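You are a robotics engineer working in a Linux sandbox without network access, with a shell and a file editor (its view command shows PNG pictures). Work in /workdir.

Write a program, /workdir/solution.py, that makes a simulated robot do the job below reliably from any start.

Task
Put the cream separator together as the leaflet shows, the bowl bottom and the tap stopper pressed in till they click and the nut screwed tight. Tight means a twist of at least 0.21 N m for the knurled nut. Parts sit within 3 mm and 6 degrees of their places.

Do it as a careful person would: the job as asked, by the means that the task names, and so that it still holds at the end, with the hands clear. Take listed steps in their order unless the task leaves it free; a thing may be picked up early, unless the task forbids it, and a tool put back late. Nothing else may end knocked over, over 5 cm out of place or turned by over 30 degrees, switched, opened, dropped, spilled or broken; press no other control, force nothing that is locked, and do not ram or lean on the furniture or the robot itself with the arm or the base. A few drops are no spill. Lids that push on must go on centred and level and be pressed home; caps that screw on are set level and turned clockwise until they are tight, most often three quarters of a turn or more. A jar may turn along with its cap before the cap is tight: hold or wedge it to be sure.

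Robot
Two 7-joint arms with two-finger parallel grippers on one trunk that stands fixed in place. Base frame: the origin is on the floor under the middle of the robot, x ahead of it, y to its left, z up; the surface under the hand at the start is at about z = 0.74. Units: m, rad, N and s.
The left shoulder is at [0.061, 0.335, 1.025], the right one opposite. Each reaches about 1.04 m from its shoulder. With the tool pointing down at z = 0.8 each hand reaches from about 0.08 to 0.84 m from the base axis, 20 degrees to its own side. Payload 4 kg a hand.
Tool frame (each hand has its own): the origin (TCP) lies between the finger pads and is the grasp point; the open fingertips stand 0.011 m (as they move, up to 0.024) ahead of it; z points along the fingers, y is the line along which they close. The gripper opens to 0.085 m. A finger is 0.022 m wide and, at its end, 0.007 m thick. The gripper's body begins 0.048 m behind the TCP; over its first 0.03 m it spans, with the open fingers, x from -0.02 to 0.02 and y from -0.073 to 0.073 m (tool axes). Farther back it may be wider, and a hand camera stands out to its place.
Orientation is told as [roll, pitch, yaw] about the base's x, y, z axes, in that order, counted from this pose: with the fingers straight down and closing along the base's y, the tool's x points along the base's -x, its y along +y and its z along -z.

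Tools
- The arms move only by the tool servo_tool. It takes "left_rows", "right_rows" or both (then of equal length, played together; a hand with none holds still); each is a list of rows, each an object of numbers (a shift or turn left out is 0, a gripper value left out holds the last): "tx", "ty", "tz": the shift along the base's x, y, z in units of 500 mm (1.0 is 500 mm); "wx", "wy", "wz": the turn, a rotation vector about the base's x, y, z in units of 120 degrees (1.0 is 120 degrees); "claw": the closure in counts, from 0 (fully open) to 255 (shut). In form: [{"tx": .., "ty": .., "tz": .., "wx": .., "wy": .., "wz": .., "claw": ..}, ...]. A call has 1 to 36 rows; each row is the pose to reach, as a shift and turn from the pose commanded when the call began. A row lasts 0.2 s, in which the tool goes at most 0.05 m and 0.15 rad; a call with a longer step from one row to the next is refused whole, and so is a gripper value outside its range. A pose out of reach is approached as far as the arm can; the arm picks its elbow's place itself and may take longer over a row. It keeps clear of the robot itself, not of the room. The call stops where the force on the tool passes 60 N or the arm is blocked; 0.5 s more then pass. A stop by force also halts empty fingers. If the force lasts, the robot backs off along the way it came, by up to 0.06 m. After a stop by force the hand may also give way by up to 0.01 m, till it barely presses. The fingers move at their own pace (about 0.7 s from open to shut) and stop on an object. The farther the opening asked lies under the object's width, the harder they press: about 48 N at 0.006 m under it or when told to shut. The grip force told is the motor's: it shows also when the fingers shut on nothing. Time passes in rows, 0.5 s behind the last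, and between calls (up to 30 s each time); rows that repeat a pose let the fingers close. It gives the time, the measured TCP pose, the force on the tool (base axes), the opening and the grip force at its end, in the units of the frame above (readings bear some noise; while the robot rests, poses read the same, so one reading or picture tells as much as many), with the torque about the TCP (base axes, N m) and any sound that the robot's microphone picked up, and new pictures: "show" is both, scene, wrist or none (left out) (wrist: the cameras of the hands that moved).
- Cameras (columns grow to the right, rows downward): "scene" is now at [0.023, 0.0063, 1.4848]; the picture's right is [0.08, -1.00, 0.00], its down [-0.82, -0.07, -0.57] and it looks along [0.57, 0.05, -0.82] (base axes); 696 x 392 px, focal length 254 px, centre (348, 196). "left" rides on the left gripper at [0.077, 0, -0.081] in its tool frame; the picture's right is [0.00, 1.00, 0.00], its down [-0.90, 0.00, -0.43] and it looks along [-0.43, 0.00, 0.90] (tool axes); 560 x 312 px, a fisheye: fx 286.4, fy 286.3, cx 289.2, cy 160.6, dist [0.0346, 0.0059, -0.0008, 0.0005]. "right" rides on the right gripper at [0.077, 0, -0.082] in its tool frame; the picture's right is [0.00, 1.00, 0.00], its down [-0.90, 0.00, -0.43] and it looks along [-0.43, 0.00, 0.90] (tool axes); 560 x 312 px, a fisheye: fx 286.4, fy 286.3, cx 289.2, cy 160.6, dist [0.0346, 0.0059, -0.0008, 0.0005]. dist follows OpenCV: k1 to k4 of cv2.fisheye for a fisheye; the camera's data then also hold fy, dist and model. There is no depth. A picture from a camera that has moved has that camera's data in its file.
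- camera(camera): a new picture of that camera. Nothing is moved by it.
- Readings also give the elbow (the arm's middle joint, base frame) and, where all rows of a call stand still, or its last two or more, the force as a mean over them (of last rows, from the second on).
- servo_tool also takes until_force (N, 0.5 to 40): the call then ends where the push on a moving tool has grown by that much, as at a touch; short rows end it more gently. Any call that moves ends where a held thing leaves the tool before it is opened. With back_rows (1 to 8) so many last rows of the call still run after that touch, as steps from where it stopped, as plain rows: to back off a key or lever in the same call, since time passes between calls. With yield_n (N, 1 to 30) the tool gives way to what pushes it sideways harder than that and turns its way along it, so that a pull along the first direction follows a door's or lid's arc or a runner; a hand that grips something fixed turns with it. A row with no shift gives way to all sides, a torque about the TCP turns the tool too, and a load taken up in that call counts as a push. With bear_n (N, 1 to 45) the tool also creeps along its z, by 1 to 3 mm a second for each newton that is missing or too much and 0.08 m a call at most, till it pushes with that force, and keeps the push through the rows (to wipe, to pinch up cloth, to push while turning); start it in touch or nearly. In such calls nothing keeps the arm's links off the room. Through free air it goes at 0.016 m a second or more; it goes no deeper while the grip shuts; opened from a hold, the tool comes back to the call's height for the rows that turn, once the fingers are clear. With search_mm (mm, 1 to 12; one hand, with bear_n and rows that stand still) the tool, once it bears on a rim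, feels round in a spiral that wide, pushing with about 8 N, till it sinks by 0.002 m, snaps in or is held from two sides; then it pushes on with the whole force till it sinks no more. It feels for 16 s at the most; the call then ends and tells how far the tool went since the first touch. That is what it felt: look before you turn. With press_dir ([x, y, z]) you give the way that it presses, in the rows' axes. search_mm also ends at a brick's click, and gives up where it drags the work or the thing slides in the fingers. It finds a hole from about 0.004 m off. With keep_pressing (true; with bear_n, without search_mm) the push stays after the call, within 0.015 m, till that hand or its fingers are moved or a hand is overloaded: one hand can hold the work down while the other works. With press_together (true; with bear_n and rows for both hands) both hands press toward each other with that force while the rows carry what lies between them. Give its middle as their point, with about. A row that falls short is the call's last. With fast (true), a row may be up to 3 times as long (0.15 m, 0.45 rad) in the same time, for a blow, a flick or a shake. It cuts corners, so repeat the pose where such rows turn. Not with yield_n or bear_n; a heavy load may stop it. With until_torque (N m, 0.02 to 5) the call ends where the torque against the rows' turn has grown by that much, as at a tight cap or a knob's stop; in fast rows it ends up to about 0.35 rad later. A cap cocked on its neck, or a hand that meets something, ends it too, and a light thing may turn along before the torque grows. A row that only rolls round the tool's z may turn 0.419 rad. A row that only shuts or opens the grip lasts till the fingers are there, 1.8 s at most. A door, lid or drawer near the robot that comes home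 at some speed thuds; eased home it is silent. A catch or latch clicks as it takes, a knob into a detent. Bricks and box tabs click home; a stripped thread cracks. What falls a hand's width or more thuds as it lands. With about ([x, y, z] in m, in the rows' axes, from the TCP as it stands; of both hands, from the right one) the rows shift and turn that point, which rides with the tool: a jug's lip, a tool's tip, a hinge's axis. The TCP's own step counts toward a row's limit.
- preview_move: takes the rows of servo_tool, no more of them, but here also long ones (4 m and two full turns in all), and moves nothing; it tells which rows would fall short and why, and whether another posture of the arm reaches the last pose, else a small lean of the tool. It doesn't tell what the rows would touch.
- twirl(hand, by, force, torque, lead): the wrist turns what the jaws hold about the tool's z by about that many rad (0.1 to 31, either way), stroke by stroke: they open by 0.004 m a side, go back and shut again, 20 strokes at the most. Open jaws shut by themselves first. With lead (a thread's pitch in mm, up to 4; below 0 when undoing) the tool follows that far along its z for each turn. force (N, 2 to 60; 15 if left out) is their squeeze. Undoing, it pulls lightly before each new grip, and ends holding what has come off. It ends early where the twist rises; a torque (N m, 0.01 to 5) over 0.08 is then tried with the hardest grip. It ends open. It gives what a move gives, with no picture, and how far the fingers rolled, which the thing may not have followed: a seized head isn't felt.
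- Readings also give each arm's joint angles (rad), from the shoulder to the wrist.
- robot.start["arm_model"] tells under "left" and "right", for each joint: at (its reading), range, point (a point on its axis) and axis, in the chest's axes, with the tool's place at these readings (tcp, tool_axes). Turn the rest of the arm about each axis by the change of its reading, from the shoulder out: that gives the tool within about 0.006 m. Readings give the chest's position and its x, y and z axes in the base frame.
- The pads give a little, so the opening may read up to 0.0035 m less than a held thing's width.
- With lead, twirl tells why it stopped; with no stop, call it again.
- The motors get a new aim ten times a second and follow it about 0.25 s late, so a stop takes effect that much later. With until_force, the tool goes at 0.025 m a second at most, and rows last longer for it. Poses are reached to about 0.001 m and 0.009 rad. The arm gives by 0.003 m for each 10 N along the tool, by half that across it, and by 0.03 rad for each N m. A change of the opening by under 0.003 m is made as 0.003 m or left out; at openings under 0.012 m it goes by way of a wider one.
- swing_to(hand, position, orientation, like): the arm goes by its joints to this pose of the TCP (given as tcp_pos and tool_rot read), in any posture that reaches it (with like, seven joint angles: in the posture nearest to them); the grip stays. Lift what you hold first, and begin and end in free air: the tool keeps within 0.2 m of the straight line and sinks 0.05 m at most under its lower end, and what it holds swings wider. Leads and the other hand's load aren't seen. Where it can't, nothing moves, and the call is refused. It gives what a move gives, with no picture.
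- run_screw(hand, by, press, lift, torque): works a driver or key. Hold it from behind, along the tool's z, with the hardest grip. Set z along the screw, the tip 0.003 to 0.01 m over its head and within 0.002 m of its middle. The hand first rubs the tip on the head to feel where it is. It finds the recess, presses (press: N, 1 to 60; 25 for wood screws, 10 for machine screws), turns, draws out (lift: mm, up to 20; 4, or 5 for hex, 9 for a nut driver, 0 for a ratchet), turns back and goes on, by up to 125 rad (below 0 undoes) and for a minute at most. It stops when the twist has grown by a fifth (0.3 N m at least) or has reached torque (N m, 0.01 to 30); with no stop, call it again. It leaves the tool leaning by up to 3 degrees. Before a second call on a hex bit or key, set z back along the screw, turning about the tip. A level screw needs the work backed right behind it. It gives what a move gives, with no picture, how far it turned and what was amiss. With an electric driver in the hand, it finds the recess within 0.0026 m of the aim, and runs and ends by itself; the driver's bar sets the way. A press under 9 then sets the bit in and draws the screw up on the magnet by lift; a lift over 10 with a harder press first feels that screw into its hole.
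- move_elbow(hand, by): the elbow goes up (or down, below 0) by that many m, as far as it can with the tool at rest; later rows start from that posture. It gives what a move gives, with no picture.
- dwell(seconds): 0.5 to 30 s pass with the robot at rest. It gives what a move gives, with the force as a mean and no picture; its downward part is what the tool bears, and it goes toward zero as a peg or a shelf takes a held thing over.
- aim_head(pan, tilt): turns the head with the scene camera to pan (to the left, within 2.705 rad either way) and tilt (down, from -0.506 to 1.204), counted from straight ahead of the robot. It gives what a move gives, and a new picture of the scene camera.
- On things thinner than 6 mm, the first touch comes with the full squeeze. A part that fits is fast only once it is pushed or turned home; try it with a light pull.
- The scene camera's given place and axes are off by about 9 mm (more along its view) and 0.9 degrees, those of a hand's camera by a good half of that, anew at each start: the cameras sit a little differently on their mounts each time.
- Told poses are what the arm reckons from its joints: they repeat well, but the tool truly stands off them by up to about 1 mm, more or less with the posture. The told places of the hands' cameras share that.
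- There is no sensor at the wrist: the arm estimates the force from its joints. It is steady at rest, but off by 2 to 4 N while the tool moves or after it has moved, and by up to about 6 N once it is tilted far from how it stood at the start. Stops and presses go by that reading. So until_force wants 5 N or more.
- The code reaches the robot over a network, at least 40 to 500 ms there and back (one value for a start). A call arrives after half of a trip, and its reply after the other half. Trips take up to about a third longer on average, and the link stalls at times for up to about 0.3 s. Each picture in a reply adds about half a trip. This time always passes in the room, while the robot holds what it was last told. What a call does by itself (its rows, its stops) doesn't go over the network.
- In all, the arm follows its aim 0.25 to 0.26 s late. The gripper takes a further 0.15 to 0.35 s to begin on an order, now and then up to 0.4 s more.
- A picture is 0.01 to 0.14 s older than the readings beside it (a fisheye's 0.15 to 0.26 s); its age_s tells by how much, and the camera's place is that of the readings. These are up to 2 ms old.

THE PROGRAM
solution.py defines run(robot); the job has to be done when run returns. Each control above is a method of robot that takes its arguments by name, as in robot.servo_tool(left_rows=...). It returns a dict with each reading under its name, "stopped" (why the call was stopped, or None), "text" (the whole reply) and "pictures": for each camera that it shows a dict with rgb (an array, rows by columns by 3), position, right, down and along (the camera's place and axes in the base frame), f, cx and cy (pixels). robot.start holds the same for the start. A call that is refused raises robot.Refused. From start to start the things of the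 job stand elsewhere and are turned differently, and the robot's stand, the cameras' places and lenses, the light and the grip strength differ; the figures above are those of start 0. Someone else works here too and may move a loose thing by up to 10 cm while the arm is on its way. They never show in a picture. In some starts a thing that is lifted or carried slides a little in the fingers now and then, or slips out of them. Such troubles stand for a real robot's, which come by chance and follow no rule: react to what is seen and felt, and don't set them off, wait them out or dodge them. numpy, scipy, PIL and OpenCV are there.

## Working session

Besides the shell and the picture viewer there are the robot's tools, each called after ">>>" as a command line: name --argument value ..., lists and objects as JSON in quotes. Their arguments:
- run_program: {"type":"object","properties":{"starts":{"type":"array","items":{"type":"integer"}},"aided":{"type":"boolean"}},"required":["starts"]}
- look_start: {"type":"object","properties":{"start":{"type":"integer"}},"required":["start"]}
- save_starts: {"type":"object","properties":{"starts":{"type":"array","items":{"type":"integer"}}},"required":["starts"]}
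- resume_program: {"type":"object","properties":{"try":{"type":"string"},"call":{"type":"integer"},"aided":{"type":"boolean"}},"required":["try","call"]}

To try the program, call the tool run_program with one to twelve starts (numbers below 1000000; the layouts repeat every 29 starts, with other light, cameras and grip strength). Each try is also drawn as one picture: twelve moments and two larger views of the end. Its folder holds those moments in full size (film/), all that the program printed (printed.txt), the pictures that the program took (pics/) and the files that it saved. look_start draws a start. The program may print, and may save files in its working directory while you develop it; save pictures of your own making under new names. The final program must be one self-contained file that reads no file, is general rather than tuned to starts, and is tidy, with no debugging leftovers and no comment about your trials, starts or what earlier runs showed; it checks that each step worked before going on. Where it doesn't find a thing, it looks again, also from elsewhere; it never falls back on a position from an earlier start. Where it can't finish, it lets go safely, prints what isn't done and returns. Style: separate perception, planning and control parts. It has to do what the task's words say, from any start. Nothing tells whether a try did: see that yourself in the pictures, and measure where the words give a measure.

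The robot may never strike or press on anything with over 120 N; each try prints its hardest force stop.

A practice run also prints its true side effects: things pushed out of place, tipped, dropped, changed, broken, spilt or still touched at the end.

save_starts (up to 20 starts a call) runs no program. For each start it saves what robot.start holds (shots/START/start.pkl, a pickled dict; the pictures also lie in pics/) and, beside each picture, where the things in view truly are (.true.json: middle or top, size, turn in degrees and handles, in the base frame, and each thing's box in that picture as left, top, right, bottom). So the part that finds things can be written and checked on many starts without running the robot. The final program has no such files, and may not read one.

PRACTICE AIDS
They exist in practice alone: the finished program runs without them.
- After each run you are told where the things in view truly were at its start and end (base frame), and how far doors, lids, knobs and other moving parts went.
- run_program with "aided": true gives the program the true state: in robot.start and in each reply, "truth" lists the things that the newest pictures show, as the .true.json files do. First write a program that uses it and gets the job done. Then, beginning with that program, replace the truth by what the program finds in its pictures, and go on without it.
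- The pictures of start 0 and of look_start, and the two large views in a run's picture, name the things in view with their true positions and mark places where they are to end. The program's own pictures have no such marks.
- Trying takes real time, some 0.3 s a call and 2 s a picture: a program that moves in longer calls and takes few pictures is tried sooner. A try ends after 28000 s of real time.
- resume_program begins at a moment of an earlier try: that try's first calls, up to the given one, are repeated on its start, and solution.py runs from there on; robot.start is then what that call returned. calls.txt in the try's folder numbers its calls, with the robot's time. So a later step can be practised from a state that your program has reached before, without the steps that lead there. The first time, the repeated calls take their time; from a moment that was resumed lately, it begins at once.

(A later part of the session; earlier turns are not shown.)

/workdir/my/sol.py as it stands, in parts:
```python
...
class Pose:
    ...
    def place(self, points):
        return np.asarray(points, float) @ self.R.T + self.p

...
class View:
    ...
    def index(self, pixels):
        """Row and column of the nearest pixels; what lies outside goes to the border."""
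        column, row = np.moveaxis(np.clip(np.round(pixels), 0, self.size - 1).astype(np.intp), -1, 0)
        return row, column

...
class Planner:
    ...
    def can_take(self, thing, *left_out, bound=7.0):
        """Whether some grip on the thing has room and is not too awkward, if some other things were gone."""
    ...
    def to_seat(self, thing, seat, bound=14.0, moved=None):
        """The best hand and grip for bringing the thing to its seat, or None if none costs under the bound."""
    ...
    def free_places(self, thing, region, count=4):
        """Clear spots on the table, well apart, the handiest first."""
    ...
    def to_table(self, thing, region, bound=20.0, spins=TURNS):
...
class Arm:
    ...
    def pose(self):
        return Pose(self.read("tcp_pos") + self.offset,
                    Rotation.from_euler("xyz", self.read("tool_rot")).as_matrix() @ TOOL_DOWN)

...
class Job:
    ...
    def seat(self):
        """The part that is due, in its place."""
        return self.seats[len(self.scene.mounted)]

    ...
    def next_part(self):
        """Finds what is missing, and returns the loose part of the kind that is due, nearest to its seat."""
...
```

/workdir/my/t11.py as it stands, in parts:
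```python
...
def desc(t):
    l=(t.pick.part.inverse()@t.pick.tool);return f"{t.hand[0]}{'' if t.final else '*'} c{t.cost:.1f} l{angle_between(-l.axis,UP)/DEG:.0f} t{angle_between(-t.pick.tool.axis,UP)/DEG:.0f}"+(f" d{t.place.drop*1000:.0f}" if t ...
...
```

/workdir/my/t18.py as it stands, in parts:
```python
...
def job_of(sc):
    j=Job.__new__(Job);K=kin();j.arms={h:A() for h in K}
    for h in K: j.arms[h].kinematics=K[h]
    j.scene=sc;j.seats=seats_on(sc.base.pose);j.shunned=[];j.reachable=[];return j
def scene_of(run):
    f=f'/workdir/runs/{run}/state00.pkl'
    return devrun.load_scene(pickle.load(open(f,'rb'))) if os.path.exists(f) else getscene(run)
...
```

```bash
cd /workdir/my; export OMP_NUM_THREADS=1 OPENBLAS_NUM_THREADS=1; grep -n "knurled\|ASIDE" ../runs/033_start2053/log.txt | cut -c1-200 | head -30; cat > t33.py <<'E'
from t18 import *
run=sys.argv[1]
sc=scene_of(run);j=job_of(sc);k=STEPS.index(NUT);sc.mounted=j.seats[:k];sc.loose=[t for t in sc.loose if t.name not in STEPS[:k]]
th=j.next_part();P=j.planner;print(th.pose.p,th.pose.tilt,sc.base.pose.p,sc.board.pose.p,sc.board.pose.yaw/DEG)
for t in sc.loose: print(t.name,t.pose.p.round(3))
print('seat',(t:=P.to_seat(th,j.seat.pose,30)) and desc(t))
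print('aside',(t:=P.to_table(th,sc.table)) and desc(t),t and t.place.part.p)
print(P.free_places(th,sc.table),P.can_take(th,bound=20))
E
python3 t33.py 033_start2053
```

```text
64:   search knurled nut OpenGround 1s s0.82 c[429.3 -25.2 743.9] t2
434:   rest knurled nut True s0.75 p[431.3 -23.9 740. ] d[2.3 1.2 2.6] t0.0
435:   plan knurled nut left finalTrue c1.6 lean-0 tilt0/0 drop0 h6.5 1s
441:   rest knurled nut True s0.79 p[430.9 -24.4 739.9] d[-0.4 -0.5 -0.2] t0.0
446:   held knurled nut s0.83 d[-0.1  0.1 -0.1] r[-0.  0. -0.] 
449:   held knurled nut s0.82 d[-0.1  0.1 -0.1] r[ 0.  0. -0.] 
452:##   knurled nut: rests 9.1 mm over its place
466:##   knurled nut: seen at [ 0.1  0.2 -0.4] tilt 0.5 yaw 0.0 score 0.77
[ 0.429 -0.025  0.737] 0.04514893699310224 [0.625 0.05  0.74 ] [ 0.565 -0.277  0.74 ] 0.5270048133489619
milk tank [0.782 0.412 0.74 ]
skim milk spout [0.781 0.193 0.74 ]
cream spout [0.528 0.214 0.74 ]
float chamber [0.574 0.5   0.74 ]
milk float [0.748 0.065 0.74 ]
tap stopper [0.763 0.038 0.743]
knurled nut [ 0.429 -0.025  0.737]
seat None
aside None None
[array([ 0.482, -0.053]), array([0.476, 0.067]), array([0.494, 0.376]), array([ 0.479, -0.488])] False
```

>>> run_program --starts '[2080,2065,2069,2070,2085,2086,2087,2073,2074,2078,2084,2060]' --aided true

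```text
start 2080: the program ran to its end; ended at 1266 s after 665 calls; force stops 0; side effects: none; picture: runs/038_start2080/film.png
truly, at the start (base frame, m): rubber ring middle [0.621, -0.435, 0.762], turned -90.0 degrees; milk distributor middle [0.543, -0.571, 0.765], turned -140.0 degrees; cone disc middle [0.445, -0.255, 0.77], turned -90.0 degrees; cone disc middle [0.445, -0.345, 0.77], turned -90.0 degrees; cone disc middle [0.445, -0.435, 0.77], turned -90.0 degrees; cone disc middle [0.533, -0.255, 0.77], turned -90.0 degrees; cone disc middle [0.533, -0.345, 0.77], turned -90.0 degrees; cone disc middle [0.533, -0.435, 0.77], turned -90.0 degrees; necked disc middle [0.621, -0.345, 0.776], turned -90.0 degrees; bowl hood middle [0.627, -0.221, 0.781], turned 102.0 degrees; skim milk spout middle [0.791, 0.088, 0.774], turned -5.0 degrees; cream spout middle [0.495, -0.029, 0.758], turned 45.0 degrees; float chamber middle [0.504, 0.341, 0.76], turned 158.0 degrees; milk tank middle [0.827, 0.322, 0.786], turned 159.0 degrees; milk float middle [0.72, -0.07, 0.752], turned -24.0 degrees; bowl bottom middle [0.739, -0.241, 0.767], turned -172.0 degrees
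truly, at the end (base frame, m): skim milk spout middle [0.625, -0.016, 0.865], turned -89.0 degrees; cream spout middle [0.605, -0.042, 0.91], turned -91.0 degrees; float chamber middle [0.625, -0.049, 0.941], turned -175.0 degrees; milk tank middle [0.625, -0.05, 1.0], turned 128.0 degrees; tap stopper middle [0.625, -0.05, 1.017], turned -119.0 degrees; drying board middle [0.577, -0.345, 0.76], turned -90.0 degrees
The separator is assembled.

start 2065: the program ran to its end; ended at 1395 s after 708 calls; force stops 0; side effects: none; picture: runs/038_start2065/film.png
truly, at the start (base frame, m): rubber ring middle [0.555, -0.471, 0.762], turned -89.0 degrees; milk distributor middle [0.478, -0.038, 0.771], turned -13.0 degrees; cone disc middle [0.376, -0.294, 0.77], turned -89.0 degrees; cone disc middle [0.377, -0.384, 0.77], turned -89.0 degrees; cone disc middle [0.379, -0.474, 0.77], turned -89.0 degrees; cone disc middle [0.464, -0.293, 0.77], turned -89.0 degrees; cone disc middle [0.465, -0.383, 0.77], turned -89.0 degrees; cone disc middle [0.467, -0.473, 0.77], turned -89.0 degrees; necked disc middle [0.553, -0.381, 0.776], turned -89.0 degrees; bowl hood middle [0.755, -0.061, 0.771], turned 75.0 degrees; skim milk spout middle [0.737, 0.116, 0.774], turned -178.0 degrees; cream spout middle [0.455, 0.136, 0.758], turned 18.0 degrees; float chamber middle [0.364, 0.341, 0.76], turned -116.0 degrees; milk tank middle [0.603, 0.371, 0.786], turned -120.0 degrees; milk float middle [0.38, -0.165, 0.752], turned -15.0 degrees; bowl bottom middle [0.49, -0.127, 0.762], turned 166.0 degrees
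truly, at the end (base frame, m): skim milk spout middle [0.574, -0.015, 0.865], turned -90.0 degrees; cream spout middle [0.553, -0.043, 0.91], turned -89.0 degrees; float chamber middle [0.575, -0.05, 0.941], turned -85.0 degrees; milk tank middle [0.575, -0.05, 1.0], turned -157.0 degrees; tap stopper middle [0.575, -0.05, 1.017], turned 144.0 degrees; drying board middle [0.51, -0.382, 0.76], turned -89.0 degrees
Step 11: the bowl hood is not where it was.
The separator is assembled.

start 2069: the program ran to its end; ended at 1336 s after 592 calls; force stops 0; side effects: none; picture: runs/038_start2069/film.png
truly, at the start (base frame, m): rubber ring middle [0.531, -0.449, 0.762], turned -81.0 degrees; milk distributor middle [0.661, -0.156, 0.765], turned 62.0 degrees; cone disc middle [0.329, -0.299, 0.77], turned -81.0 degrees; cone disc middle [0.343, -0.388, 0.77], turned -81.0 degrees; cone disc middle [0.357, -0.477, 0.77], turned -81.0 degrees; cone disc middle [0.416, -0.285, 0.77], turned -81.0 degrees; cone disc middle [0.43, -0.374, 0.77], turned -81.0 degrees; cone disc middle [0.444, -0.463, 0.77], turned -81.0 degrees; necked disc middle [0.517, -0.36, 0.776], turned -81.0 degrees; bowl hood middle [0.369, -0.131, 0.771], turned -119.0 degrees; skim milk spout middle [0.708, 0.022, 0.774], turned -110.0 degrees; cream spout middle [0.479, 0.14, 0.758], turned -10.0 degrees; float chamber middle [0.386, 0.445, 0.76], turned -151.0 degrees; milk tank middle [0.594, 0.372, 0.786], turned 9.0 degrees; milk float middle [0.481, -0.162, 0.752], turned 27.0 degrees; bowl bottom middle [0.706, -0.219, 0.762], turned -30.0 degrees
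truly, at the end (base frame, m): skim milk spout middle [0.526, -0.015, 0.865], turned -90.0 degrees; cream spout middle [0.504, -0.043, 0.91], turned -89.0 degrees; float chamber middle [0.526, -0.05, 0.941], turned 166.0 degrees; milk tank middle [0.525, -0.05, 1.0], turned -40.0 degrees; tap stopper middle [0.525, -0.05, 1.017], turned -110.0 degrees; drying board middle [0.474, -0.367, 0.76], turned -81.0 degrees
The separator is assembled.

start 2070: the program ran to its end; ended at 1459 s after 669 calls; force stops 0; side effects: none; picture: runs/038_start2070/film.png
truly, at the start (base frame, m): rubber ring middle [0.588, -0.363, 0.762], turned -87.0 degrees; milk distributor middle [0.694, -0.045, 0.765], turned 31.0 degrees; cone disc middle [0.402, -0.193, 0.77], turned -87.0 degrees; cone disc middle [0.407, -0.283, 0.77], turned -87.0 degrees; cone disc middle [0.412, -0.373, 0.77], turned -87.0 degrees; cone disc middle [0.49, -0.188, 0.77], turned -87.0 degrees; cone disc middle [0.495, -0.278, 0.77], turned -87.0 degrees; cone disc middle [0.5, -0.368, 0.77], turned -87.0 degrees; necked disc middle [0.583, -0.273, 0.776], turned -87.0 degrees; bowl hood middle [0.705, -0.292, 0.781], turned -27.0 degrees; skim milk spout middle [0.804, 0.138, 0.774], turned -124.0 degrees; cream spout middle [0.448, 0.241, 0.758], turned 81.0 degrees; float chamber middle [0.467, 0.541, 0.76], turned -18.0 degrees; milk tank middle [0.666, 0.463, 0.786], turned -94.0 degrees; milk float middle [0.423, 0.08, 0.752], turned 95.0 degrees; bowl bottom middle [0.573, -0.124, 0.766], turned 107.0 degrees
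truly, at the end (base frame, m): skim milk spout middle [0.576, 0.084, 0.865], turned -91.0 degrees; cream spout middle [0.554, 0.056, 0.91], turned -90.0 degrees; float chamber middle [0.575, 0.049, 0.941], turned -67.0 degrees; milk tank middle [0.575, 0.049, 1.0], turned -130.0 degrees; tap stopper middle [0.575, 0.049, 1.017], turned -114.0 degrees
Step 1: the bowl bottom is not where it was.
The separator is assembled.

start 2085: the program ran to its end; ended at 1172 s after 606 calls; force stops 0; side effects: none; picture: runs/038_start2085/film.png
truly, at the start (base frame, m): rubber ring middle [0.62, -0.408, 0.762], turned -85.0 degrees; milk distributor middle [0.804, -0.074, 0.765], turned 1.0 degrees; cone disc middle [0.429, -0.244, 0.77], turned -85.0 degrees; cone disc middle [0.437, -0.334, 0.77], turned -85.0 degrees; cone disc middle [0.445, -0.423, 0.77], turned -85.0 degrees; cone disc middle [0.517, -0.236, 0.77], turned -85.0 degrees; cone disc middle [0.525, -0.326, 0.77], turned -85.0 degrees; cone disc middle [0.533, -0.416, 0.77], turned -85.0 degrees; necked disc middle [0.612, -0.318, 0.776], turned -85.0 degrees; bowl hood middle [0.7, -0.31, 0.781], turned -85.0 degrees; skim milk spout middle [0.747, 0.165, 0.774], turned -172.0 degrees; cream spout middle [0.435, 0.201, 0.758], turned -101.0 degrees; float chamber middle [0.501, 0.422, 0.76], turned -107.0 degrees; milk tank middle [0.829, 0.398, 0.786], turned 130.0 degrees; milk float middle [0.745, 0.037, 0.752], turned 0.0 degrees; bowl bottom middle [0.552, -0.14, 0.762], turned -137.0 degrees
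truly, at the end (base frame, m): skim milk spout middle [0.625, 0.035, 0.865], turned -90.0 degrees; cream spout middle [0.604, 0.007, 0.91], turned -90.0 degrees; float chamber middle [0.625, 0.0, 0.941], turned -129.0 degrees; milk tank middle [0.625, -0.001, 1.0], turned 82.0 degrees; tap stopper middle [0.625, -0.001, 1.017], turned -64.0 degrees; drying board middle [0.569, -0.322, 0.76], turned -85.0 degrees
The separator is assembled.

start 2086: the program ran to its end; ended at 1233 s after 636 calls; force stops 0; side effects: none; picture: runs/038_start2086/film.png
truly, at the start (base frame, m): rubber ring middle [0.514, -0.351, 0.762], turned -91.0 degrees; milk distributor middle [0.526, -0.079, 0.765], turned -73.0 degrees; cone disc middle [0.342, -0.167, 0.77], turned -91.0 degrees; cone disc middle [0.34, -0.257, 0.77], turned -91.0 degrees; cone disc middle [0.338, -0.347, 0.77], turned -91.0 degrees; cone disc middle [0.43, -0.169, 0.77], turned -91.0 degrees; cone disc middle [0.428, -0.259, 0.77], turned -91.0 degrees; cone disc middle [0.426, -0.349, 0.77], turned -91.0 degrees; necked disc middle [0.516, -0.261, 0.776], turned -91.0 degrees; bowl hood middle [0.669, -0.265, 0.777], turned 151.0 degrees; skim milk spout middle [0.756, 0.2, 0.774], turned -166.0 degrees; cream spout middle [0.369, 0.196, 0.758], turned -53.0 degrees; float chamber middle [0.368, 0.407, 0.76], turned 116.0 degrees; milk tank middle [0.603, 0.433, 0.786], turned 106.0 degrees; milk float middle [0.351, 0.046, 0.752], turned 111.0 degrees; bowl bottom middle [0.633, -0.091, 0.761], turned -74.0 degrees
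truly, at the end (base frame, m): skim milk spout middle [0.526, 0.085, 0.865], turned -90.0 degrees; cream spout middle [0.504, 0.057, 0.91], turned -89.0 degrees; float chamber middle [0.526, 0.049, 0.941], turned 44.0 degrees; milk tank middle [0.526, 0.05, 1.0], turned 72.0 degrees; tap stopper middle [0.526, 0.05, 1.017], turned 36.0 degrees
The separator is assembled.

start 2087: the program ran to its end; ended at 2012 s after 730 calls; force stops 0; side effects: none; picture: runs/038_start2087/film.png
truly, at the start (base frame, m): rubber ring middle [0.569, -0.346, 0.762], turned -100.0 degrees; milk distributor middle [0.658, -0.012, 0.774], turned 163.0 degrees; cone disc middle [0.427, -0.139, 0.77], turned -100.0 degrees; cone disc middle [0.412, -0.227, 0.77], turned -100.0 degrees; cone disc middle [0.396, -0.316, 0.77], turned -100.0 degrees; cone disc middle [0.514, -0.154, 0.77], turned -100.0 degrees; cone disc middle [0.498, -0.243, 0.77], turned -100.0 degrees; cone disc middle [0.483, -0.331, 0.77], turned -100.0 degrees; necked disc middle [0.585, -0.258, 0.776], turned -100.0 degrees; bowl hood middle [0.718, -0.377, 0.777], turned -11.0 degrees; skim milk spout middle [0.793, 0.158, 0.774], turned 140.0 degrees; cream spout middle [0.46, 0.24, 0.758], turned -148.0 degrees; float chamber middle [0.436, 0.45, 0.76], turned -78.0 degrees; milk tank middle [0.731, 0.409, 0.786], turned -123.0 degrees; milk float middle [0.441, 0.075, 0.752], turned 45.0 degrees; bowl bottom middle [0.699, -0.17, 0.767], turned -8.0 degrees
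truly, at the end (base frame, m): bowl hood middle [0.575, 0.05, 0.878], turned 40.0 degrees; skim milk spout middle [0.575, 0.084, 0.865], turned -90.0 degrees; cream spout middle [0.555, 0.057, 0.91], turned -90.0 degrees; float chamber middle [0.436, 0.45, 0.76], turned -78.0 degrees; milk tank middle [0.731, 0.409, 0.786], turned -123.0 degrees; milk float middle [0.441, 0.075, 0.752], turned 45.0 degrees; bowl bottom middle [0.575, 0.05, 0.877], turned 176.0 degrees; knurled nut middle [0.575, 0.05, 0.915], turned -71.0 degrees; tap stopper middle [0.444, -0.428, 0.75], turned 178.0 degrees
FAILED float chamber the float chamber is nowhere to be seen
Not mounted: float chamber, milk float, milk tank, tap stopper.

start 2073: the program ran to its end; ended at 1776 s after 762 calls; force stops 0; side effects: none; picture: runs/038_start2073/film.png
truly, at the start (base frame, m): rubber ring middle [0.653, -0.361, 0.762], turned -91.0 degrees; milk distributor middle [0.82, -0.395, 0.765], turned -77.0 degrees; cone disc middle [0.481, -0.177, 0.77], turned -91.0 degrees; cone disc middle [0.479, -0.267, 0.77], turned -91.0 degrees; cone disc middle [0.477, -0.357, 0.77], turned -91.0 degrees; cone disc middle [0.568, -0.179, 0.77], turned -91.0 degrees; cone disc middle [0.567, -0.269, 0.77], turned -91.0 degrees; cone disc middle [0.565, -0.359, 0.77], turned -91.0 degrees; necked disc middle [0.655, -0.271, 0.776], turned -91.0 degrees; bowl hood middle [0.742, -0.273, 0.781], turned -91.0 degrees; skim milk spout middle [0.85, 0.184, 0.774], turned 103.0 degrees; cream spout middle [0.547, 0.252, 0.758], turned -33.0 degrees; float chamber middle [0.582, 0.532, 0.76], turned 35.0 degrees; milk tank middle [0.878, 0.438, 0.786], turned -37.0 degrees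; bowl bottom middle [0.549, 0.025, 0.762], turned 44.0 degrees; knurled nut middle [0.704, 0.166, 0.746], turned -81.0 degrees
truly, at the end (base frame, m): skim milk spout middle [0.675, 0.085, 0.865], turned -89.0 degrees; cream spout middle [0.654, 0.058, 0.91], turned -92.0 degrees; float chamber middle [0.676, 0.051, 0.941], turned -49.0 degrees; milk tank middle [0.675, 0.051, 1.0], turned 52.0 degrees; tap stopper middle [0.675, 0.051, 1.017], turned -80.0 degrees
Step 1: the milk float is not where it was.
Step 17: the milk tank caught on its way down.
Step 17: the milk tank caught on its way down.
The separator is assembled.

start 2074: the program ran to its end; ended at 1464 s after 677 calls; force stops 0; side effects: none; picture: runs/038_start2074/film.png
truly, at the start (base frame, m): rubber ring middle [0.603, -0.378, 0.762], turned -92.0 degrees; milk distributor middle [0.688, -0.485, 0.765], turned 19.0 degrees; cone disc middle [0.434, -0.192, 0.77], turned -92.0 degrees; cone disc middle [0.431, -0.282, 0.77], turned -92.0 degrees; cone disc middle [0.427, -0.371, 0.77], turned -92.0 degrees; cone disc middle [0.522, -0.195, 0.77], turned -92.0 degrees; cone disc middle [0.519, -0.285, 0.77], turned -92.0 degrees; cone disc middle [0.515, -0.375, 0.77], turned -92.0 degrees; necked disc middle [0.607, -0.288, 0.776], turned -92.0 degrees; bowl hood middle [0.621, -0.203, 0.781], turned -7.0 degrees; skim milk spout middle [0.78, 0.2, 0.774], turned 106.0 degrees; cream spout middle [0.491, 0.178, 0.758], turned -28.0 degrees; float chamber middle [0.473, 0.374, 0.76], turned 70.0 degrees; milk tank middle [0.693, 0.449, 0.786], turned -171.0 degrees; milk float middle [0.463, -0.053, 0.752], turned 133.0 degrees; bowl bottom middle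 [0.716, -0.062, 0.762], turned 81.0 degrees
truly, at the end (base frame, m): skim milk spout middle [0.625, 0.034, 0.865], turned -90.0 degrees; cream spout middle [0.604, 0.007, 0.91], turned -90.0 degrees; float chamber middle [0.626, 0.0, 0.941], turned 51.0 degrees; milk tank middle [0.625, 0.0, 1.0], turned 149.0 degrees; tap stopper middle [0.625, 0.0, 1.017], turned -111.0 degrees
The separator is assembled.

start 2078: the program ran to its end; ended at 1415 s after 667 calls; force stops 0; side effects: none; picture: runs/038_start2078/film.png
truly, at the start (base frame, m): rubber ring middle [0.571, -0.335, 0.762], turned -90.0 degrees; milk distributor middle [0.581, -0.15, 0.775], turned 57.0 degrees; cone disc middle [0.395, -0.155, 0.77], turned -90.0 degrees; cone disc middle [0.395, -0.245, 0.77], turned -90.0 degrees; cone disc middle [0.395, -0.335, 0.77], turned -90.0 degrees; cone disc middle [0.483, -0.155, 0.77], turned -90.0 degrees; cone disc middle [0.483, -0.245, 0.77], turned -90.0 degrees; cone disc middle [0.483, -0.335, 0.77], turned -90.0 degrees; necked disc middle [0.571, -0.245, 0.776], turned -90.0 degrees; bowl hood middle [0.653, -0.469, 0.771], turned -161.0 degrees; skim milk spout middle [0.726, 0.098, 0.774], turned 59.0 degrees; cream spout middle [0.405, 0.212, 0.758], turned 125.0 degrees; float chamber middle [0.504, 0.425, 0.76], turned -34.0 degrees; milk tank middle [0.763, 0.4, 0.786], turned 92.0 degrees; milk float middle [0.507, -0.053, 0.752], turned -17.0 degrees; bowl bottom middle [0.775, -0.328, 0.762], turned 0.0 degrees
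truly, at the end (base frame, m): skim milk spout middle [0.575, 0.084, 0.865], turned -90.0 degrees; cream spout middle [0.555, 0.058, 0.91], turned -90.0 degrees; float chamber middle [0.575, 0.049, 0.941], turned -70.0 degrees; milk tank middle [0.575, 0.049, 1.0], turned 55.0 degrees; tap stopper middle [0.575, 0.049, 1.017], turned -144.0 degrees
Step 16: the milk float is not where it was.
The separator is assembled.

start 2084: the program ran to its end; ended at 1258 s after 597 calls; force stops 0; side effects: none; picture: runs/038_start2084/film.png
truly, at the start (base frame, m): rubber ring middle [0.618, -0.275, 0.762], turned -88.0 degrees; milk distributor middle [0.713, -0.062, 0.775], turned -171.0 degrees; cone disc middle [0.436, -0.101, 0.77], turned -88.0 degrees; cone disc middle [0.439, -0.191, 0.77], turned -88.0 degrees; cone disc middle [0.442, -0.281, 0.77], turned -88.0 degrees; cone disc middle [0.524, -0.098, 0.77], turned -88.0 degrees; cone disc middle [0.527, -0.188, 0.77], turned -88.0 degrees; cone disc middle [0.53, -0.278, 0.77], turned -88.0 degrees; necked disc middle [0.615, -0.185, 0.776], turned -88.0 degrees; bowl hood middle [0.703, -0.183, 0.781], turned -88.0 degrees; skim milk spout middle [0.806, 0.242, 0.774], turned -149.0 degrees; cream spout middle [0.486, 0.28, 0.758], turned 26.0 degrees; float chamber middle [0.528, 0.473, 0.76], turned -24.0 degrees; milk tank middle [0.718, 0.468, 0.786], turned -83.0 degrees; milk float middle [0.786, 0.065, 0.752], turned 129.0 degrees; bowl bottom middle [0.477, -0.405, 0.762], turned -149.0 degrees
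truly, at the end (base frame, m): skim milk spout middle [0.626, 0.134, 0.865], turned -91.0 degrees; cream spout middle [0.604, 0.107, 0.91], turned -90.0 degrees; float chamber middle [0.625, 0.1, 0.941], turned -61.0 degrees; milk tank middle [0.625, 0.099, 1.0], turned -117.0 degrees; tap stopper middle [0.625, 0.099, 1.017], turned -111.0 degrees
The separator is assembled.

start 2060: the program ran to its end; ended at 1394 s after 692 calls; force stops 1, the hardest at 60 N; side effects: none; picture: runs/038_start2060/film.png
truly, at the start (base frame, m): rubber ring middle [0.721, -0.487, 0.762], turned -90.0 degrees; milk distributor middle [0.836, -0.083, 0.765], turned 3.0 degrees; cone disc middle [0.545, -0.307, 0.77], turned -90.0 degrees; cone disc middle [0.545, -0.397, 0.77], turned -90.0 degrees; cone disc middle [0.545, -0.487, 0.77], turned -90.0 degrees; cone disc middle [0.633, -0.307, 0.77], turned -90.0 degrees; cone disc middle [0.633, -0.397, 0.77], turned -90.0 degrees; cone disc middle [0.633, -0.487, 0.77], turned -90.0 degrees; necked disc middle [0.721, -0.397, 0.776], turned -90.0 degrees; bowl hood middle [0.791, -0.201, 0.771], turned -142.0 degrees; skim milk spout middle [0.726, 0.115, 0.774], turned -178.0 degrees; cream spout middle [0.507, 0.155, 0.758], turned 50.0 degrees; float chamber middle [0.529, 0.347, 0.76], turned -100.0 degrees; milk tank middle [0.767, 0.345, 0.786], turned 153.0 degrees; milk float middle [0.647, -0.204, 0.752], turned 173.0 degrees; bowl bottom middle [0.498, -0.07, 0.762], turned 180.0 degrees
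truly, at the end (base frame, m): skim milk spout middle [0.675, -0.015, 0.865], turned -90.0 degrees; cream spout middle [0.654, -0.042, 0.91], turned -90.0 degrees; float chamber middle [0.675, -0.05, 0.941], turned -75.0 degrees; milk tank middle [0.675, -0.05, 1.0], turned 127.0 degrees; tap stopper middle [0.675, -0.05, 1.017], turned -177.0 degrees
Step 11: the bowl hood slipped out of the fingers.
Step 15: the float chamber slipped out of the fingers.
The separator is assembled.
```

```bash
cd /workdir; grep -n "search\|found\|##\|rest float\|== step" runs/038_start2087/log.txt | cut -c1-180 | grep -v "rests\|seen at" | head -120
```

```text
23:##   base stencil 2.12
54:##   base seen 0.68 0.68 [-0.5 -0.4 -0.1]
55:   search milk tank OpenGround 5s s0.54 c[733.5 408.5 785. ] t1
56:   search skim milk spout OpenGround 5s s0.83 c[792.3 157.2 773.8] t0
57:   search cream spout OpenGround 4s s0.81 c[465.7 247.4 757.2] t1
58:   search float chamber OpenGround 4s s0.20 c[452.9 418.6 770.6] t3
59:   search bowl hood OpenGround 14s s0.69 c[ 717.9 -377.8  776.9] t11
60:   search milk distributor OpenGround 15s s0.63 c[657.5 -11.9 772.8] t25
61:   search milk float OpenGround 4s s0.66 c[440.   75.9 751.2] t4
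62:   search tap stopper OpenGround 110s s0.83 c[ 443.5 -429.1  751.8] t86
63:   search bowl bottom OpenGround 140s s0.65 c[ 698.7 -170.6  765.4] t104
64:   search knurled nut OpenGround 3s s0.66 c[717.6   2.8 746.5] t1
65:== step 0 after call 72
102:##   pressed 20: -1.6 True
109:== step 1 after call 115
142:== step 2 after call 142
181:== step 3 after call 179
214:== step 4 after call 206
243:== step 5 after call 231
276:== step 6 after call 256
305:== step 7 after call 281
336:== step 8 after call 306
363:== step 9 after call 331
390:== step 10 after call 356
418:== step 11 after call 383
442:##   twirled: 5.8 
444:##   twirled: 4.4 
446:##   twirled: 3.0 the twist at the wri
454:== step 12 after call 414
483:== step 13 after call 441
514:== step 14 after call 469
541:   search float chamber OpenGround 3s s0.16 c[757.2 348.4 767.2] t2
542:   search float chamber OpenGround 401s s0.59 c[817.8 391.9 801.4] t73
549:   found float chamber False s-0.04 c[817.3 391.5 796.4] t108
550:   search float chamber Ledges 3s s0.11 c[742.1 320.  852.6] t4
551:   search float chamber Ledges 124s s0.46 c[791.  374.7 890.7] t107
556:   found float chamber False s0.21 c[790.9 379.  868. ] t104
561:   search float chamber OpenGround 0s s0.07 c[619.  142.4 769.2] t2
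562:   search float chamber OpenGround 16s s0.28 c[648.3 159.3 799.8] t82
563:   search float chamber Ledges 1s s0.09 c[583.9 160.  941.9] t0
564:   search float chamber Ledges 14s s0.18 c[568.4 133.3 976. ] t49
570:   search float chamber OpenGround 0s s0.06 c[460.3  85.2 771.1] t4
571:   search float chamber OpenGround 19s s0.29 c[465.7  55.8 804.1] t101
576:   found float chamber False s0.12 c[465.5  53.4 810.1] t79
577:   search float chamber Ledges 1s s0.12 c[583.9 141.9 947.8] t1
578:   search float chamber Ledges 20s s0.28 c[554.8 139.9 969.6] t122
583:   search float chamber OpenGround 1s None
584:   search float chamber OpenGround 18s s0.25 c[504.3  62.2 797.2] t100
585:   search float chamber Ledges 1s s0.11 c[580.8 -47.2 948.1] t1
586:   search float chamber Ledges 19s s0.12 c[605.6  -5.4 942.9] t162
592:   search float chamber OpenGround 0s None
593:   search float chamber OpenGround 4s s0.37 c[646.7  72.3 808.7] t82
598:   found float chamber False s0.28 c[648.2  76.5 812.5] t95
599:   search float chamber Ledges 1s s0.11 c[653.   49.2 948. ] t1
600:   search float chamber Ledges 18s s0.22 c[627.6   0.8 982.6] t120
623:   search float chamber OpenGround 4s s0.20 c[450.5 411.3 769.6] t3
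624:   search float chamber OpenGround 336s s0.34 c[ 315.2 -130.7  797.1] t70
629:   found float chamber False s0.09 c[ 315.6 -131.9  815.7] t107
630:   search float chamber Ledges 3s s0.11 c[607.1 -62.4 837.4] t2
631:   search float chamber Ledges 127s s0.38 c[790.1 348.4 895.5] t107
639:   found float chamber False s0.19 c[790.  350.1 888.7] t108
644:   search float chamber OpenGround 0s s0.07 c[616.  153.5 758.8] t2
645:   search float chamber OpenGround 19s s0.25 c[647.7 171.2 801.3] t98
646:   search float chamber Ledges 1s s0.09 c[584.  160.1 942.1] t0
647:   search float chamber Ledges 16s s0.27 c[577.  133.9 980.8] t118
653:   search float chamber OpenGround 1s s0.07 c[460.7  81.8 770.2] t3
654:   search float chamber OpenGround 20s s0.28 c[466.1  53.9 805.5] t102
655:   search float chamber Ledges 0s s0.11 c[574.5 126.8 948.1] t1
656:   search float chamber Ledges 20s s0.26 c[556.1 138.5 969.7] t121
661:   search float chamber OpenGround 0s s0.07 c[469.7 -34.4 771.5] t5
662:   search float chamber OpenGround 18s s0.32 c[497.8  36.4 799.9] t104
668:   found float chamber False s0.27 c[498.1  35.7 807.2] t101
669:   search float chamber Ledges 1s s0.10 c[581.2 -46.4 947.8] t1
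670:   search float chamber Ledges 19s s0.10 c[598.9   6.9 955.6] t40
676:   search float chamber OpenGround 0s None
677:   search float chamber OpenGround 4s s0.36 c[646.6  72.  808.8] t82
682:   found float chamber False s0.28 c[649.1  74.8 803.4] t95
683:   search float chamber Ledges 1s s0.09 c[599.3  73.2 948.4] t1
684:   search float chamber Ledges 17s s0.26 c[605.   72.  967.4] t150
707:   search float chamber OpenGround 4s s0.20 c[453.3 418.6 771.1] t4
708:   search float chamber OpenGround 468s s0.35 c[516.  513.2 812.3] t92
715:   found float chamber False s0.15 c[519.4 516.  829.8] t84
716:   search float chamber Ledges 3s s0.11 c[562.1 162.1 902.1] t2
717:   search float chamber Ledges 122s s0.34 c[805.  412.4 889.6] t78
722:   found float chamber False s0.23 c[804.  412.9 882.1] t78
727:   search float chamber OpenGround 0s s0.07 c[619.3 152.7 757.7] t1
728:   search float chamber OpenGround 18s s0.25 c[646.8 149.5 809.2] t82
729:   search float chamber Ledges 1s s0.09 c[652.7 127.  942.5] t1
730:   search float chamber Ledges 15s s0.30 c[576.4 133.1 980.8] t118
735:   found float chamber False s0.20 c[576.7 134.6 974.2] t62
741:   search float chamber OpenGround 0s s0.06 c[460.   84.7 770.1] t3
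742:   search float chamber OpenGround 19s s0.45 c[460.2  58.5 799.6] t78
747:   found float chamber False s0.12 c[463.   58.  805.3] t77
748:   search float chamber Ledges 1s s0.12 c[574.8 120.9 947.4] t1
749:   search float chamber Ledges 21s s0.27 c[554.6 139.7 970.5] t123
754:   search float chamber OpenGround 0s s0.07 c[445.4   7.7 766.8] t6
755:   search float chamber OpenGround 17s s0.19 c[502.2  75.5 804.1] t100
756:   search float chamber Ledges 1s s0.10 c[535.9  39.6 947.6] t1
757:   search float chamber Ledges 20s s0.15 c[590.3  40.9 970.1] t29
763:   search float chamber OpenGround 0s None
764:   search float chamber OpenGround 3s s0.39 c[646.6  71.5 808.3] t82
769:   found float chamber False s0.29 c[648.9  75.  804.7] t95
770:   search float chamber Ledges 1s s0.10 c[592.8  73.4 947.6] t0
771:   search float chamber Ledges 18s s0.26 c[629.1   0.6 983.6] t120
772:== step 99 after call 729
774:## Not mounted: float chamber, milk float, milk tank, tap stopper.
775:== step 99 after call 730
```

```bash
cd /workdir; cat src/d_search.py | sed -n 1,195p; sed -n 230,262p src/d_search.py
```

```text
# ======================================================================================
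# Perception: finding things on the table
# ======================================================================================

TABLE = 0.74
CELL = 3 * MM
GRID = np.stack(np.mgrid[0.2:1.15:CELL, -0.8:0.8:CELL], -1)
MARGIN = 40

STENCILS = {  # colour, height, weight, and a patch's middle and half sizes (mm)
    "base": [(RED, 96, 2.0, (0, 0, 43, 43)), (RED, 96, -1.0, (0, 0, 80, 80)), (STEEL, 96, 0.5, (0, 0, 6, 6)),
             (WOOD, 78, 0.5, (111, 48, 22, 7)), (WOOD, 78, -0.5, (111, 48, 35, 30)),
             *((RED, 10, 0.15, (x, y, 9, 9)) for x in (-62, 62) for y in (-57, 57))],
    "board": [(WOOD, 10, 2.0, (0, 0, 172, 130)), (TEAL, 10, -3.0, (0, 0, 172, 130)), (TEAL, 10, 3.0, (0, 0, 195, 153)),
              (BLUE, 30, 0.1, (*NECKED_PEG, 18, 18))],
    "leaflet": [(WHITE, 0, 1.0, (40, 0, 40, 210)), (TEAL, 0, -1.0, (20, 0, 20, 210)), (TEAL, 0, 0.7, (-15, 0, 15, 210)),
                (TEAL, 0, 0.2, (10, 230, 20, 15)), (TEAL, 0, 0.2, (10, -230, 20, 15))],
}


def cell_of(points):
    """Row and column of the map under the points."""
    return tuple(np.clip(np.round((points[:, :2] - GRID[0, 0]) / CELL).astype(int), 0, np.array(GRID.shape[:2]) - 1).T)


def near_cells(point, radius):
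    return np.linalg.norm(GRID - point[:2], axis=2) < radius


def plan_view(views, layers, height, unseen=0.0):
    """A map of the table from above: each view's layer, taken to lie at a height over the table."""
    points = np.dstack([GRID, np.full(GRID.shape[:2], TABLE + height)])
    total, weight = np.zeros((2, *GRID.shape[:2]), np.float32)
    for view, layer in zip(views, layers):
        index = view.index(view.project(points))
        share = view.open_mask[index] * unit(view.camera.p - points)[..., 2] ** 6
        total += share * layer[index]
        weight += share
    return (total + 1e-3 * unseen) / (weight + 1e-3)


def find_fixture(name, views, yaws):
    """Lays the fixture's stencil over maps of the colours, and returns it where it fits best."""
    maps = {key: plan_view(views, [view.colours[key[0]] for view in views], key[1] * MM)[::2, ::2]
            for key in {entry[:2] for entry in STENCILS[name]}}
    size = int(np.ceil((np.linalg.norm(SHAPES[name].hull[:, :2], axis=1).max() + 0.04) / (2 * CELL)))
    offsets = np.stack(np.mgrid[-size:size + 1, -size:size + 1], -1) * 2 * CELL / MM
    best = Thing(name, SHAPES[name], Pose(), -np.inf)
    for yaw in yaws:
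        local, kernels = offsets @ turn_z(yaw)[:2, :2], dict.fromkeys(maps, 0)
        for colour, height, weight, patch in STENCILS[name]:
            inside = np.clip((patch[2:] - np.abs(local - patch[:2])).min(-1) / 6 + 0.5, 0, 1)
            kernels[colour, height] += weight * inside / inside.sum()
        score = sum(cv2.filter2D(maps[key], -1, kernels[key], borderType=cv2.BORDER_CONSTANT) for key in maps)
        if score.max() > best.score:
            best.pose = Pose([*GRID[::2, ::2].reshape(-1, 2)[score.argmax()], TABLE], turn_z(yaw))
            best.score = float(score.max())
    return best


def table_top(views):
    """Which cells of the map lie on the table."""
    teal = plan_view(views, [view.colours[TEAL] for view in views], 0.0) > 0.6
    teal = cv2.morphologyEx(teal.astype(np.uint8), cv2.MORPH_OPEN, np.ones((5, 5), np.uint8))
    _, labels, stats, _ = cv2.connectedComponentsWithStats(cv2.dilate(teal, np.ones((15, 15), np.uint8)))
    cells = cv2.findNonZero(teal * (labels == 1 + stats[1:, cv2.CC_STAT_AREA].argmax()))
    return cv2.dilate(cv2.fillConvexPoly(np.zeros_like(teal), cv2.convexHull(cells), 1), None) > 0


def outline(view, pose, solid):
    pixels = view.project(pose.place(solid.corners(15 * MM)))
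    return np.round(cv2.convexHull(pixels.astype(np.float32))).astype(np.int32)


def unexplained(view, known):
    """The view without the known things, and how much each pixel looks like a part on the table or board."""
    covered, board = np.zeros((2, *view.size[::-1]), np.uint8)
    for thing in known:
        for solid in thing.shape.solids:
            slab = thing.name == "board" and solid in thing.shape.seen
            cv2.fillConvexPoly(board if slab else covered, outline(view, thing.pose, solid), 1)
    ground = np.maximum(view.colours[TEAL], view.colours[WOOD] * cv2.dilate(board, None, iterations=2))
    busy = np.sort(view.edge_maps[::2], axis=0)[-2:].mean(0) * (cv2.morphologyEx(
        board, cv2.MORPH_GRADIENT, None, iterations=4) == 0)
    hidden = cv2.dilate(covered | ~view.open_mask, None, iterations=2) > 0
    return view.masked(hidden), np.maximum(1 - ground, np.clip(3 * busy - 0.6, 0, 1))


def without_edges(view, known):
    """The view without the edges of the known things."""
    eye, told = view.camera.p, np.zeros(view.size[::-1], np.uint8)
    for thing in known:
        points, tangents, *_ = thing.shape.edges(thing.pose.local(eye), 3 * MM)
        points, along = thing.pose.place(points), tangents @ thing.pose.R.T * max(2 * MM, thing.shape.radius / 25)
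        seen = ~hidden_by([other for other in known if other is not thing], points, eye)
        strokes = view.project(np.stack([points - along, points + along], 1)[seen])
        cv2.polylines(told, list(np.round(strokes).astype(np.int32)), False, 1, 3)
    return view.masked(told > 0)


def colour_support(thing, views, others=()):
    """The share of the thing's visible skin that has its colour in the views."""
    found = total = 0.0
    for view in views:
        points, colour = thing.shape.visible_skin(thing.pose.local(view.camera.p))
        points = thing.pose.place(points)
        pixels = view.project(points)
        seen = view.shows(pixels) & ~hidden_by(others, points, view.camera.p)
        found += view.colours[(colour, *view.index(pixels))][seen].sum(dtype=float)
        total += seen.sum()
    return found / (total + 2)


def merit(edges, colour):
    return edges * (0.4 + 0.6 * np.minimum(colour / 0.5, 1))


def rate_places(shape, R, places, views):
    """How well the shape, turned by R, fits the views with its centre at each of some nearby places."""
    sums, middle = np.zeros((4, len(places))), places.mean(0)
    pose = Pose(middle - R @ shape.centre, R)
    for view in views:
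        eye = pose.local(view.camera.p)
        points, tangents, _, weight, _ = shape.edges(eye, 2.5 * shape.spacing)
        skin, colour = shape.visible_skin(eye, 24)
        points, skin = pose.place(points), pose.place(skin)
        along = view.project(points + MM * tangents @ R.T) - view.project(points)
        direction = np.round(np.arctan2(-along[:, 0], along[:, 1]) / np.pi * DIRECTIONS).astype(int) % DIRECTIONS
        for k, (spots, layers, layer, share) in enumerate(((points, view.edge_maps, direction, weight),
                                                           (skin, view.colours, colour, 1.0))):
            index = view.index(view.project(spots + (places - middle)[:, None]))
            seen = view.open_mask[index] * share
            sums[2 * k] += (layers[(layer, *index)] * seen).sum(1)
            sums[2 * k + 1] += seen.sum(1) + 0.2 * np.sum(share * np.ones(len(spots)))
    return merit(sums[0] / (sums[1] + 1e-9), sums[2] / (sums[3] + 1e-9))


def orientations(shape, tilts):
    for tilt in tilts:
        count = max(1, round(2 * np.pi * min(shape.radius, 0.07) * np.sin(tilt * DEG) / (7 * MM)))
        for yaw in np.arange(count) * 2 * np.pi / count:
            yield turn_z(yaw) @ turn_y(tilt * DEG)


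def best_views(views, point, radius, count):
    """The numbers of the views that show most of the surroundings of a point, and from steeply above."""
    around = point + 0.7 * radius * np.array([level(angle) for angle in range(6)])
    worth = [(view.shows(view.project(around)).mean() + 1e-3) * unit(view.camera.p - point)[2] ** 3
             / np.linalg.norm(view.camera.p - point) for view in views]
    return [k for k in np.argsort(worth)[::-1][:count] if worth[k] >= 0.15 * max(worth)]


def judge(thing, views, others):
    """Scores the thing by how well the views bear it out."""
    found, total = edge_support(thing, views, others)
    thing.score = float(merit(found / (total + 5), colour_support(thing, views, others)))
    return thing


def clashes(thing, others, depth=9 * MM):
    near = [o for o in others if np.linalg.norm(o.centre - thing.centre) < o.shape.radius + thing.shape.radius]
    hull = thing.pose.place(thing.shape.hull)
    return hull[:, 2].min() < TABLE - depth or any(other.distance(hull).min() < -depth for other in near)


def underside(shape, R):
    """The cells that the turned shape covers, counted from its centre, and how far it reaches down in each."""
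    points = (shape.dense - shape.centre) @ R.T
    points = points[np.argsort(points[:, 2])]
    cells = np.round(points[:, :2] * 0.9 / CELL).astype(int)
    _, lowest = np.unique(cells @ (1000, 1), return_index=True)
    return cells[lowest], -points[lowest, 2]


class OpenGround:
    """Where a part may lie on the table or the board: wherever the views show something unexplained."""

    def __init__(self, views, known, region):
        self.views, odd = zip(*(unexplained(view, known) for view in views))
        clutter = cv2.GaussianBlur(plan_view(self.views, odd, 12 * MM, unseen=0.4), (0, 0), 1)
        clutter = cv2.morphologyEx(clutter, cv2.MORPH_OPEN, None)
        self.region, self.clutter = region, np.pad(clutter, MARGIN)
        self.clearance = cv2.distanceTransform((clutter < 0.6).astype(np.uint8), cv2.DIST_L2, 3) * CELL

    def places(self, shape, R):
        cells = np.argwhere(self.region & (self.clearance < 0.7 * shape.radius))
        footprint, depth = underside(shape, R)
        spots = cells[:, None] + footprint[::len(footprint) // 60 + 1] + MARGIN
        seeds = GRID[tuple(cells[self.clutter[spots[..., 0], spots[..., 1]].mean(1) > 0.6].T)]
        return np.vstack([np.c_[seeds, np.full(len(seeds), TABLE + floor + depth.max())] for floor in (0, 10 * MM)])


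class Ledges:

def search(name, views, known, ground, tilts, is_new):
    """The best candidate for a loose part, tried in the given tilts at the places that the ground allows."""
    shape, hits, found, tried = SHAPES[name].body, [], [], []
    for R in orientations(shape, tilts):
        places = ground.places(shape, R)
        while len(places):
            in_tile = (np.abs(places - places[0] - (0.04, 0, 0)) < (0.06, 0.06, 0.05)).all(1)
            tile, places = places[in_tile], places[~in_tile]
            near = [ground.views[k] for k in best_views(ground.views, tile.mean(0), shape.radius, 3)]
            rating = rate_places(shape, R, tile, near)
            hits.append((rating.max(), Pose(tile[rating.argmax()] - R @ shape.centre, R)))
    for _, pose in sorted(hits, key=lambda hit: -hit[0]):
        thing = Thing(name, shape, pose)
        twins = [other for other in tried if np.linalg.norm(thing.centre - other.centre) < 0.03]
        if len(tried) < 16 and len(twins) < 8 and sum(
                angle_between(pose.axis, twin.pose.axis) < 30 * DEG for twin in twins) < 3:
            tried.append(thing)
            chosen = best_views(ground.views, thing.centre, shape.radius, 4)
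            near = [views[k] for k in chosen]
            thing = fit(thing, near, stiffness(6 * MM, 0.15), others=known)
            if is_new(thing) and not clashes(thing, known):
                fresh = judge(thing, [ground.views[k] for k in chosen], known).score
                judge(thing, near, known).score = min(thing.score, 1.25 * fresh)
                found.append((thing, near))
    if not found:
        return None
    thing, near = max(found, key=lambda pair: pair[0].score)
    if shape is not SHAPES[name]:
        thing.pose = with_pipe(Thing(name, SHAPES[name], thing.pose), near, known).pose
    return Thing(name, SHAPES[name], thing.pose, thing.score)
```

```bash
cd /workdir/my; export OMP_NUM_THREADS=1; ls ../runs/038_start2087/pics | grep png | head -12; python3 -c "
import cv2,numpy as np,glob
f=sorted(glob.glob('../runs/038_start2087/pics/*left.png'),key=lambda f:int(f.split('/')[-1].split('_')[0]))[1:5]
a=[cv2.resize(cv2.imread(x),None,fx=1.5,fy=1.5,interpolation=cv2.INTER_CUBIC) for x in f]
cv2.imwrite('a.png',np.vstack([np.hstack(a[:2]),np.hstack(a[2:])]))"; sed -n 1,140p ../src/c_camera.py
```

```text
000_left.png
000_right.png
000_scene.png
009_left.png
013_left.png
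016_left.png
020_left.png
026_right.png
030_right.png
033_right.png
037_right.png
043_left.png


# ======================================================================================
# Perception: pictures, and fitting shapes to the edges in them
# ======================================================================================

COLOUR_WINDOWS = {  # hue in degrees, saturation, value
    TEAL: ((148, 205), (0.14, 2), (0.12, 2)),
    WOOD: ((26, 64), (0.2, 0.64), (0.3, 2)),
    RED: ((-20, 17), (0.2, 2), (0.14, 2)),
    ORANGE: ((17, 38), (0.38, 2), (0.35, 2)),
    YELLOW: ((39, 60), (0.35, 2), (0.25, 2)),
    BRASS: ((35, 80), (0.25, 2), (0.12, 2)),
    BLUE: ((208, 245), (0.3, 2), (0.2, 2)),
    WHITE: ((-99, 399), (-1, 0.25), (0.42, 2)),
    STEEL: ((-99, 399), (-1, 0.22), (0.2, 2)),
    BLACK: ((-99, 399), (-1, 2), (-1, 0.27)),
    DARK: ((-99, 399), (-1, 0.35), (-1, 0.46)),
}
DIRECTIONS = 8


class View:
    """One picture of a hand camera, with the tool's pose and the camera's mount on the tool."""

    def __init__(self, picture, tool, mount, gap):
        self.rgb = np.ascontiguousarray(picture["rgb"]).astype(np.float32)
        self.focal = np.array([picture["f"], picture.get("fy", picture["f"])])
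        self.middle = np.array([picture["cx"], picture["cy"]])
        self.distortion = np.array(picture["dist"], float)
        self.size = np.array(self.rgb.shape[1::-1])
        self.tool, self.mount, self.gap = tool, mount, gap

    @property
    def camera(self):
        return self.tool @ self.mount

    def _bend(self, angle):
        k, square = self.distortion, angle * angle
        return 1 + square * (k[0] + square * (k[1] + square * (k[2] + square * k[3])))

    def project(self, points):
        q = self.camera.local(points)
        off_axis = np.hypot(q[..., 0], q[..., 1]) + 1e-12
        angle = np.minimum(np.arctan2(off_axis, q[..., 2]), 1.6)
        return self.middle + self.focal * q[..., :2] * (angle * self._bend(angle) / off_axis)[..., None]

    def slopes(self, points):
        """Pixels of the points, and how they change with each world coordinate (n x 2 x 3)."""
        pixels = self.project(points[:, None] + 1e-5 * np.vstack([np.zeros(3), np.eye(3)]))
        return pixels[:, 0], (pixels[:, 1:] - pixels[:, :1]).transpose(0, 2, 1) / 1e-5

    def rays(self, pixels):
        q = (np.asarray(pixels, float) - self.middle) / self.focal
        bent = np.linalg.norm(q, axis=-1, keepdims=True) + 1e-12
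        angle = bent
        for _ in range(6):
            angle = bent / self._bend(angle)
        return np.concatenate([q / bent * np.sin(angle), np.cos(angle)], -1) @ self.camera.R.T

    def at_height(self, pixels, height):
        eye, rays = self.camera.p, self.rays(pixels)
        return eye + rays * ((height - eye[2]) / np.minimum(rays[..., 2:], -1e-3))

    @cached_property
    def open_mask(self):
        """Pixels that the hand's own fingers do not cover."""
        mask = np.ones(self.size[::-1], np.uint8)
        for solid in finger_pads(self.gap) + finger_links(self.gap):
            outline = cv2.convexHull(self.project(self.tool.place(solid.corners(0.02))).astype(np.float32))
            cv2.fillConvexPoly(mask, np.round(outline).astype(np.int32), 0)
        return cv2.erode(mask, np.ones((7, 7), np.uint8), borderValue=0) > 0

    @cached_property
    def colours(self):
        """How well each pixel fits each colour, from 0 to 1 (colours x rows x columns)."""
        hue, saturation, value = cv2.split(cv2.cvtColor(cv2.GaussianBlur(self.rgb, (0, 0), 0.6) / 255,
                                                        cv2.COLOR_RGB2HSV))
        channels, soft = (np.where(hue > 300, hue - 360, hue), saturation, value), (8, 0.1, 0.12)
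        return np.array([np.prod([np.clip(np.minimum(c - low, high - c) / width + 0.5, 0, 1)
                                  for c, (low, high), width in zip(channels, COLOUR_WINDOWS[colour], soft)], axis=0)
                         for colour in range(len(COLOUR_WINDOWS))], np.float16)

    @cached_property
    def edge_maps(self):
        """How near each pixel is to an edge of each direction, from 0 to 1."""
        smooth = cv2.GaussianBlur(self.rgb, (0, 0), 0.7)
        gx, gy = (cv2.Sobel(smooth, cv2.CV_32F, *order, scale=1 / 8) for order in ((1, 0), (0, 1)))
        cos, sin = (gx * gx - gy * gy).sum(2), 2 * (gx * gy).sum(2)
        energy = np.hypot(cos, sin) + 1e-6
        strength = energy / (energy + 0.6 * (smooth.mean(2) + 30))
        maps = []
        for angle in np.arange(DIRECTIONS) * 2 * np.pi / DIRECTIONS:
            agreement = np.clip((cos * np.cos(angle) + sin * np.sin(angle)) / energy * 1.6 - 0.6, 0, 1)
            maps.append(cv2.GaussianBlur(cv2.dilate((strength * agreement).astype(np.float32), None), (0, 0), 0.8))
        return np.array(maps, np.float16)

    def masked(self, hidden):
        """The same view with some more pixels counted as covered."""
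        view = copy.copy(self)
        view.colours, view.edge_maps, view.open_mask = self.colours, self.edge_maps, self.open_mask & ~hidden
        return view

    def index(self, pixels):
        """Row and column of the nearest pixels; what lies outside goes to the border."""
        column, row = np.moveaxis(np.clip(np.round(pixels), 0, self.size - 1).astype(np.intp), -1, 0)
        return row, column

    def shows(self, pixels):
        return self.open_mask[self.index(pixels)]

    def sample(self, pixels):
        pixels = pixels.astype(np.float32)
        return cv2.remap(self.rgb, pixels[..., 0], pixels[..., 1], cv2.INTER_LINEAR, borderMode=cv2.BORDER_REPLICATE)


@dataclass
class Matches:
    """Edge points of a shape, each with the way to the picture's nearest edge."""

    points: np.ndarray
    slope: np.ndarray
    miss: np.ndarray
    strength: np.ndarray
    weight: np.ndarray

    def rows(self, about):
        """How the miss shrinks with a shift and a turn of the shape."""
        return np.c_[self.slope, np.cross(self.points - about, self.slope)]

    def trust(self, reach):
        return self.weight * self.strength / (1 + (self.miss / max(0.6, reach / 3)) ** 2)


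def match_edges(view, thing, reach, others=(), by_colour=False, behind_fingers=True):
    """Looks across each visible edge of the thing, up to `reach` pixels, for an edge in the picture.

    By colour, only a step from the thing's own colour to another counts: coarse, but hard to mistake.
    """
    eye, pose = view.camera.p, thing.pose
```

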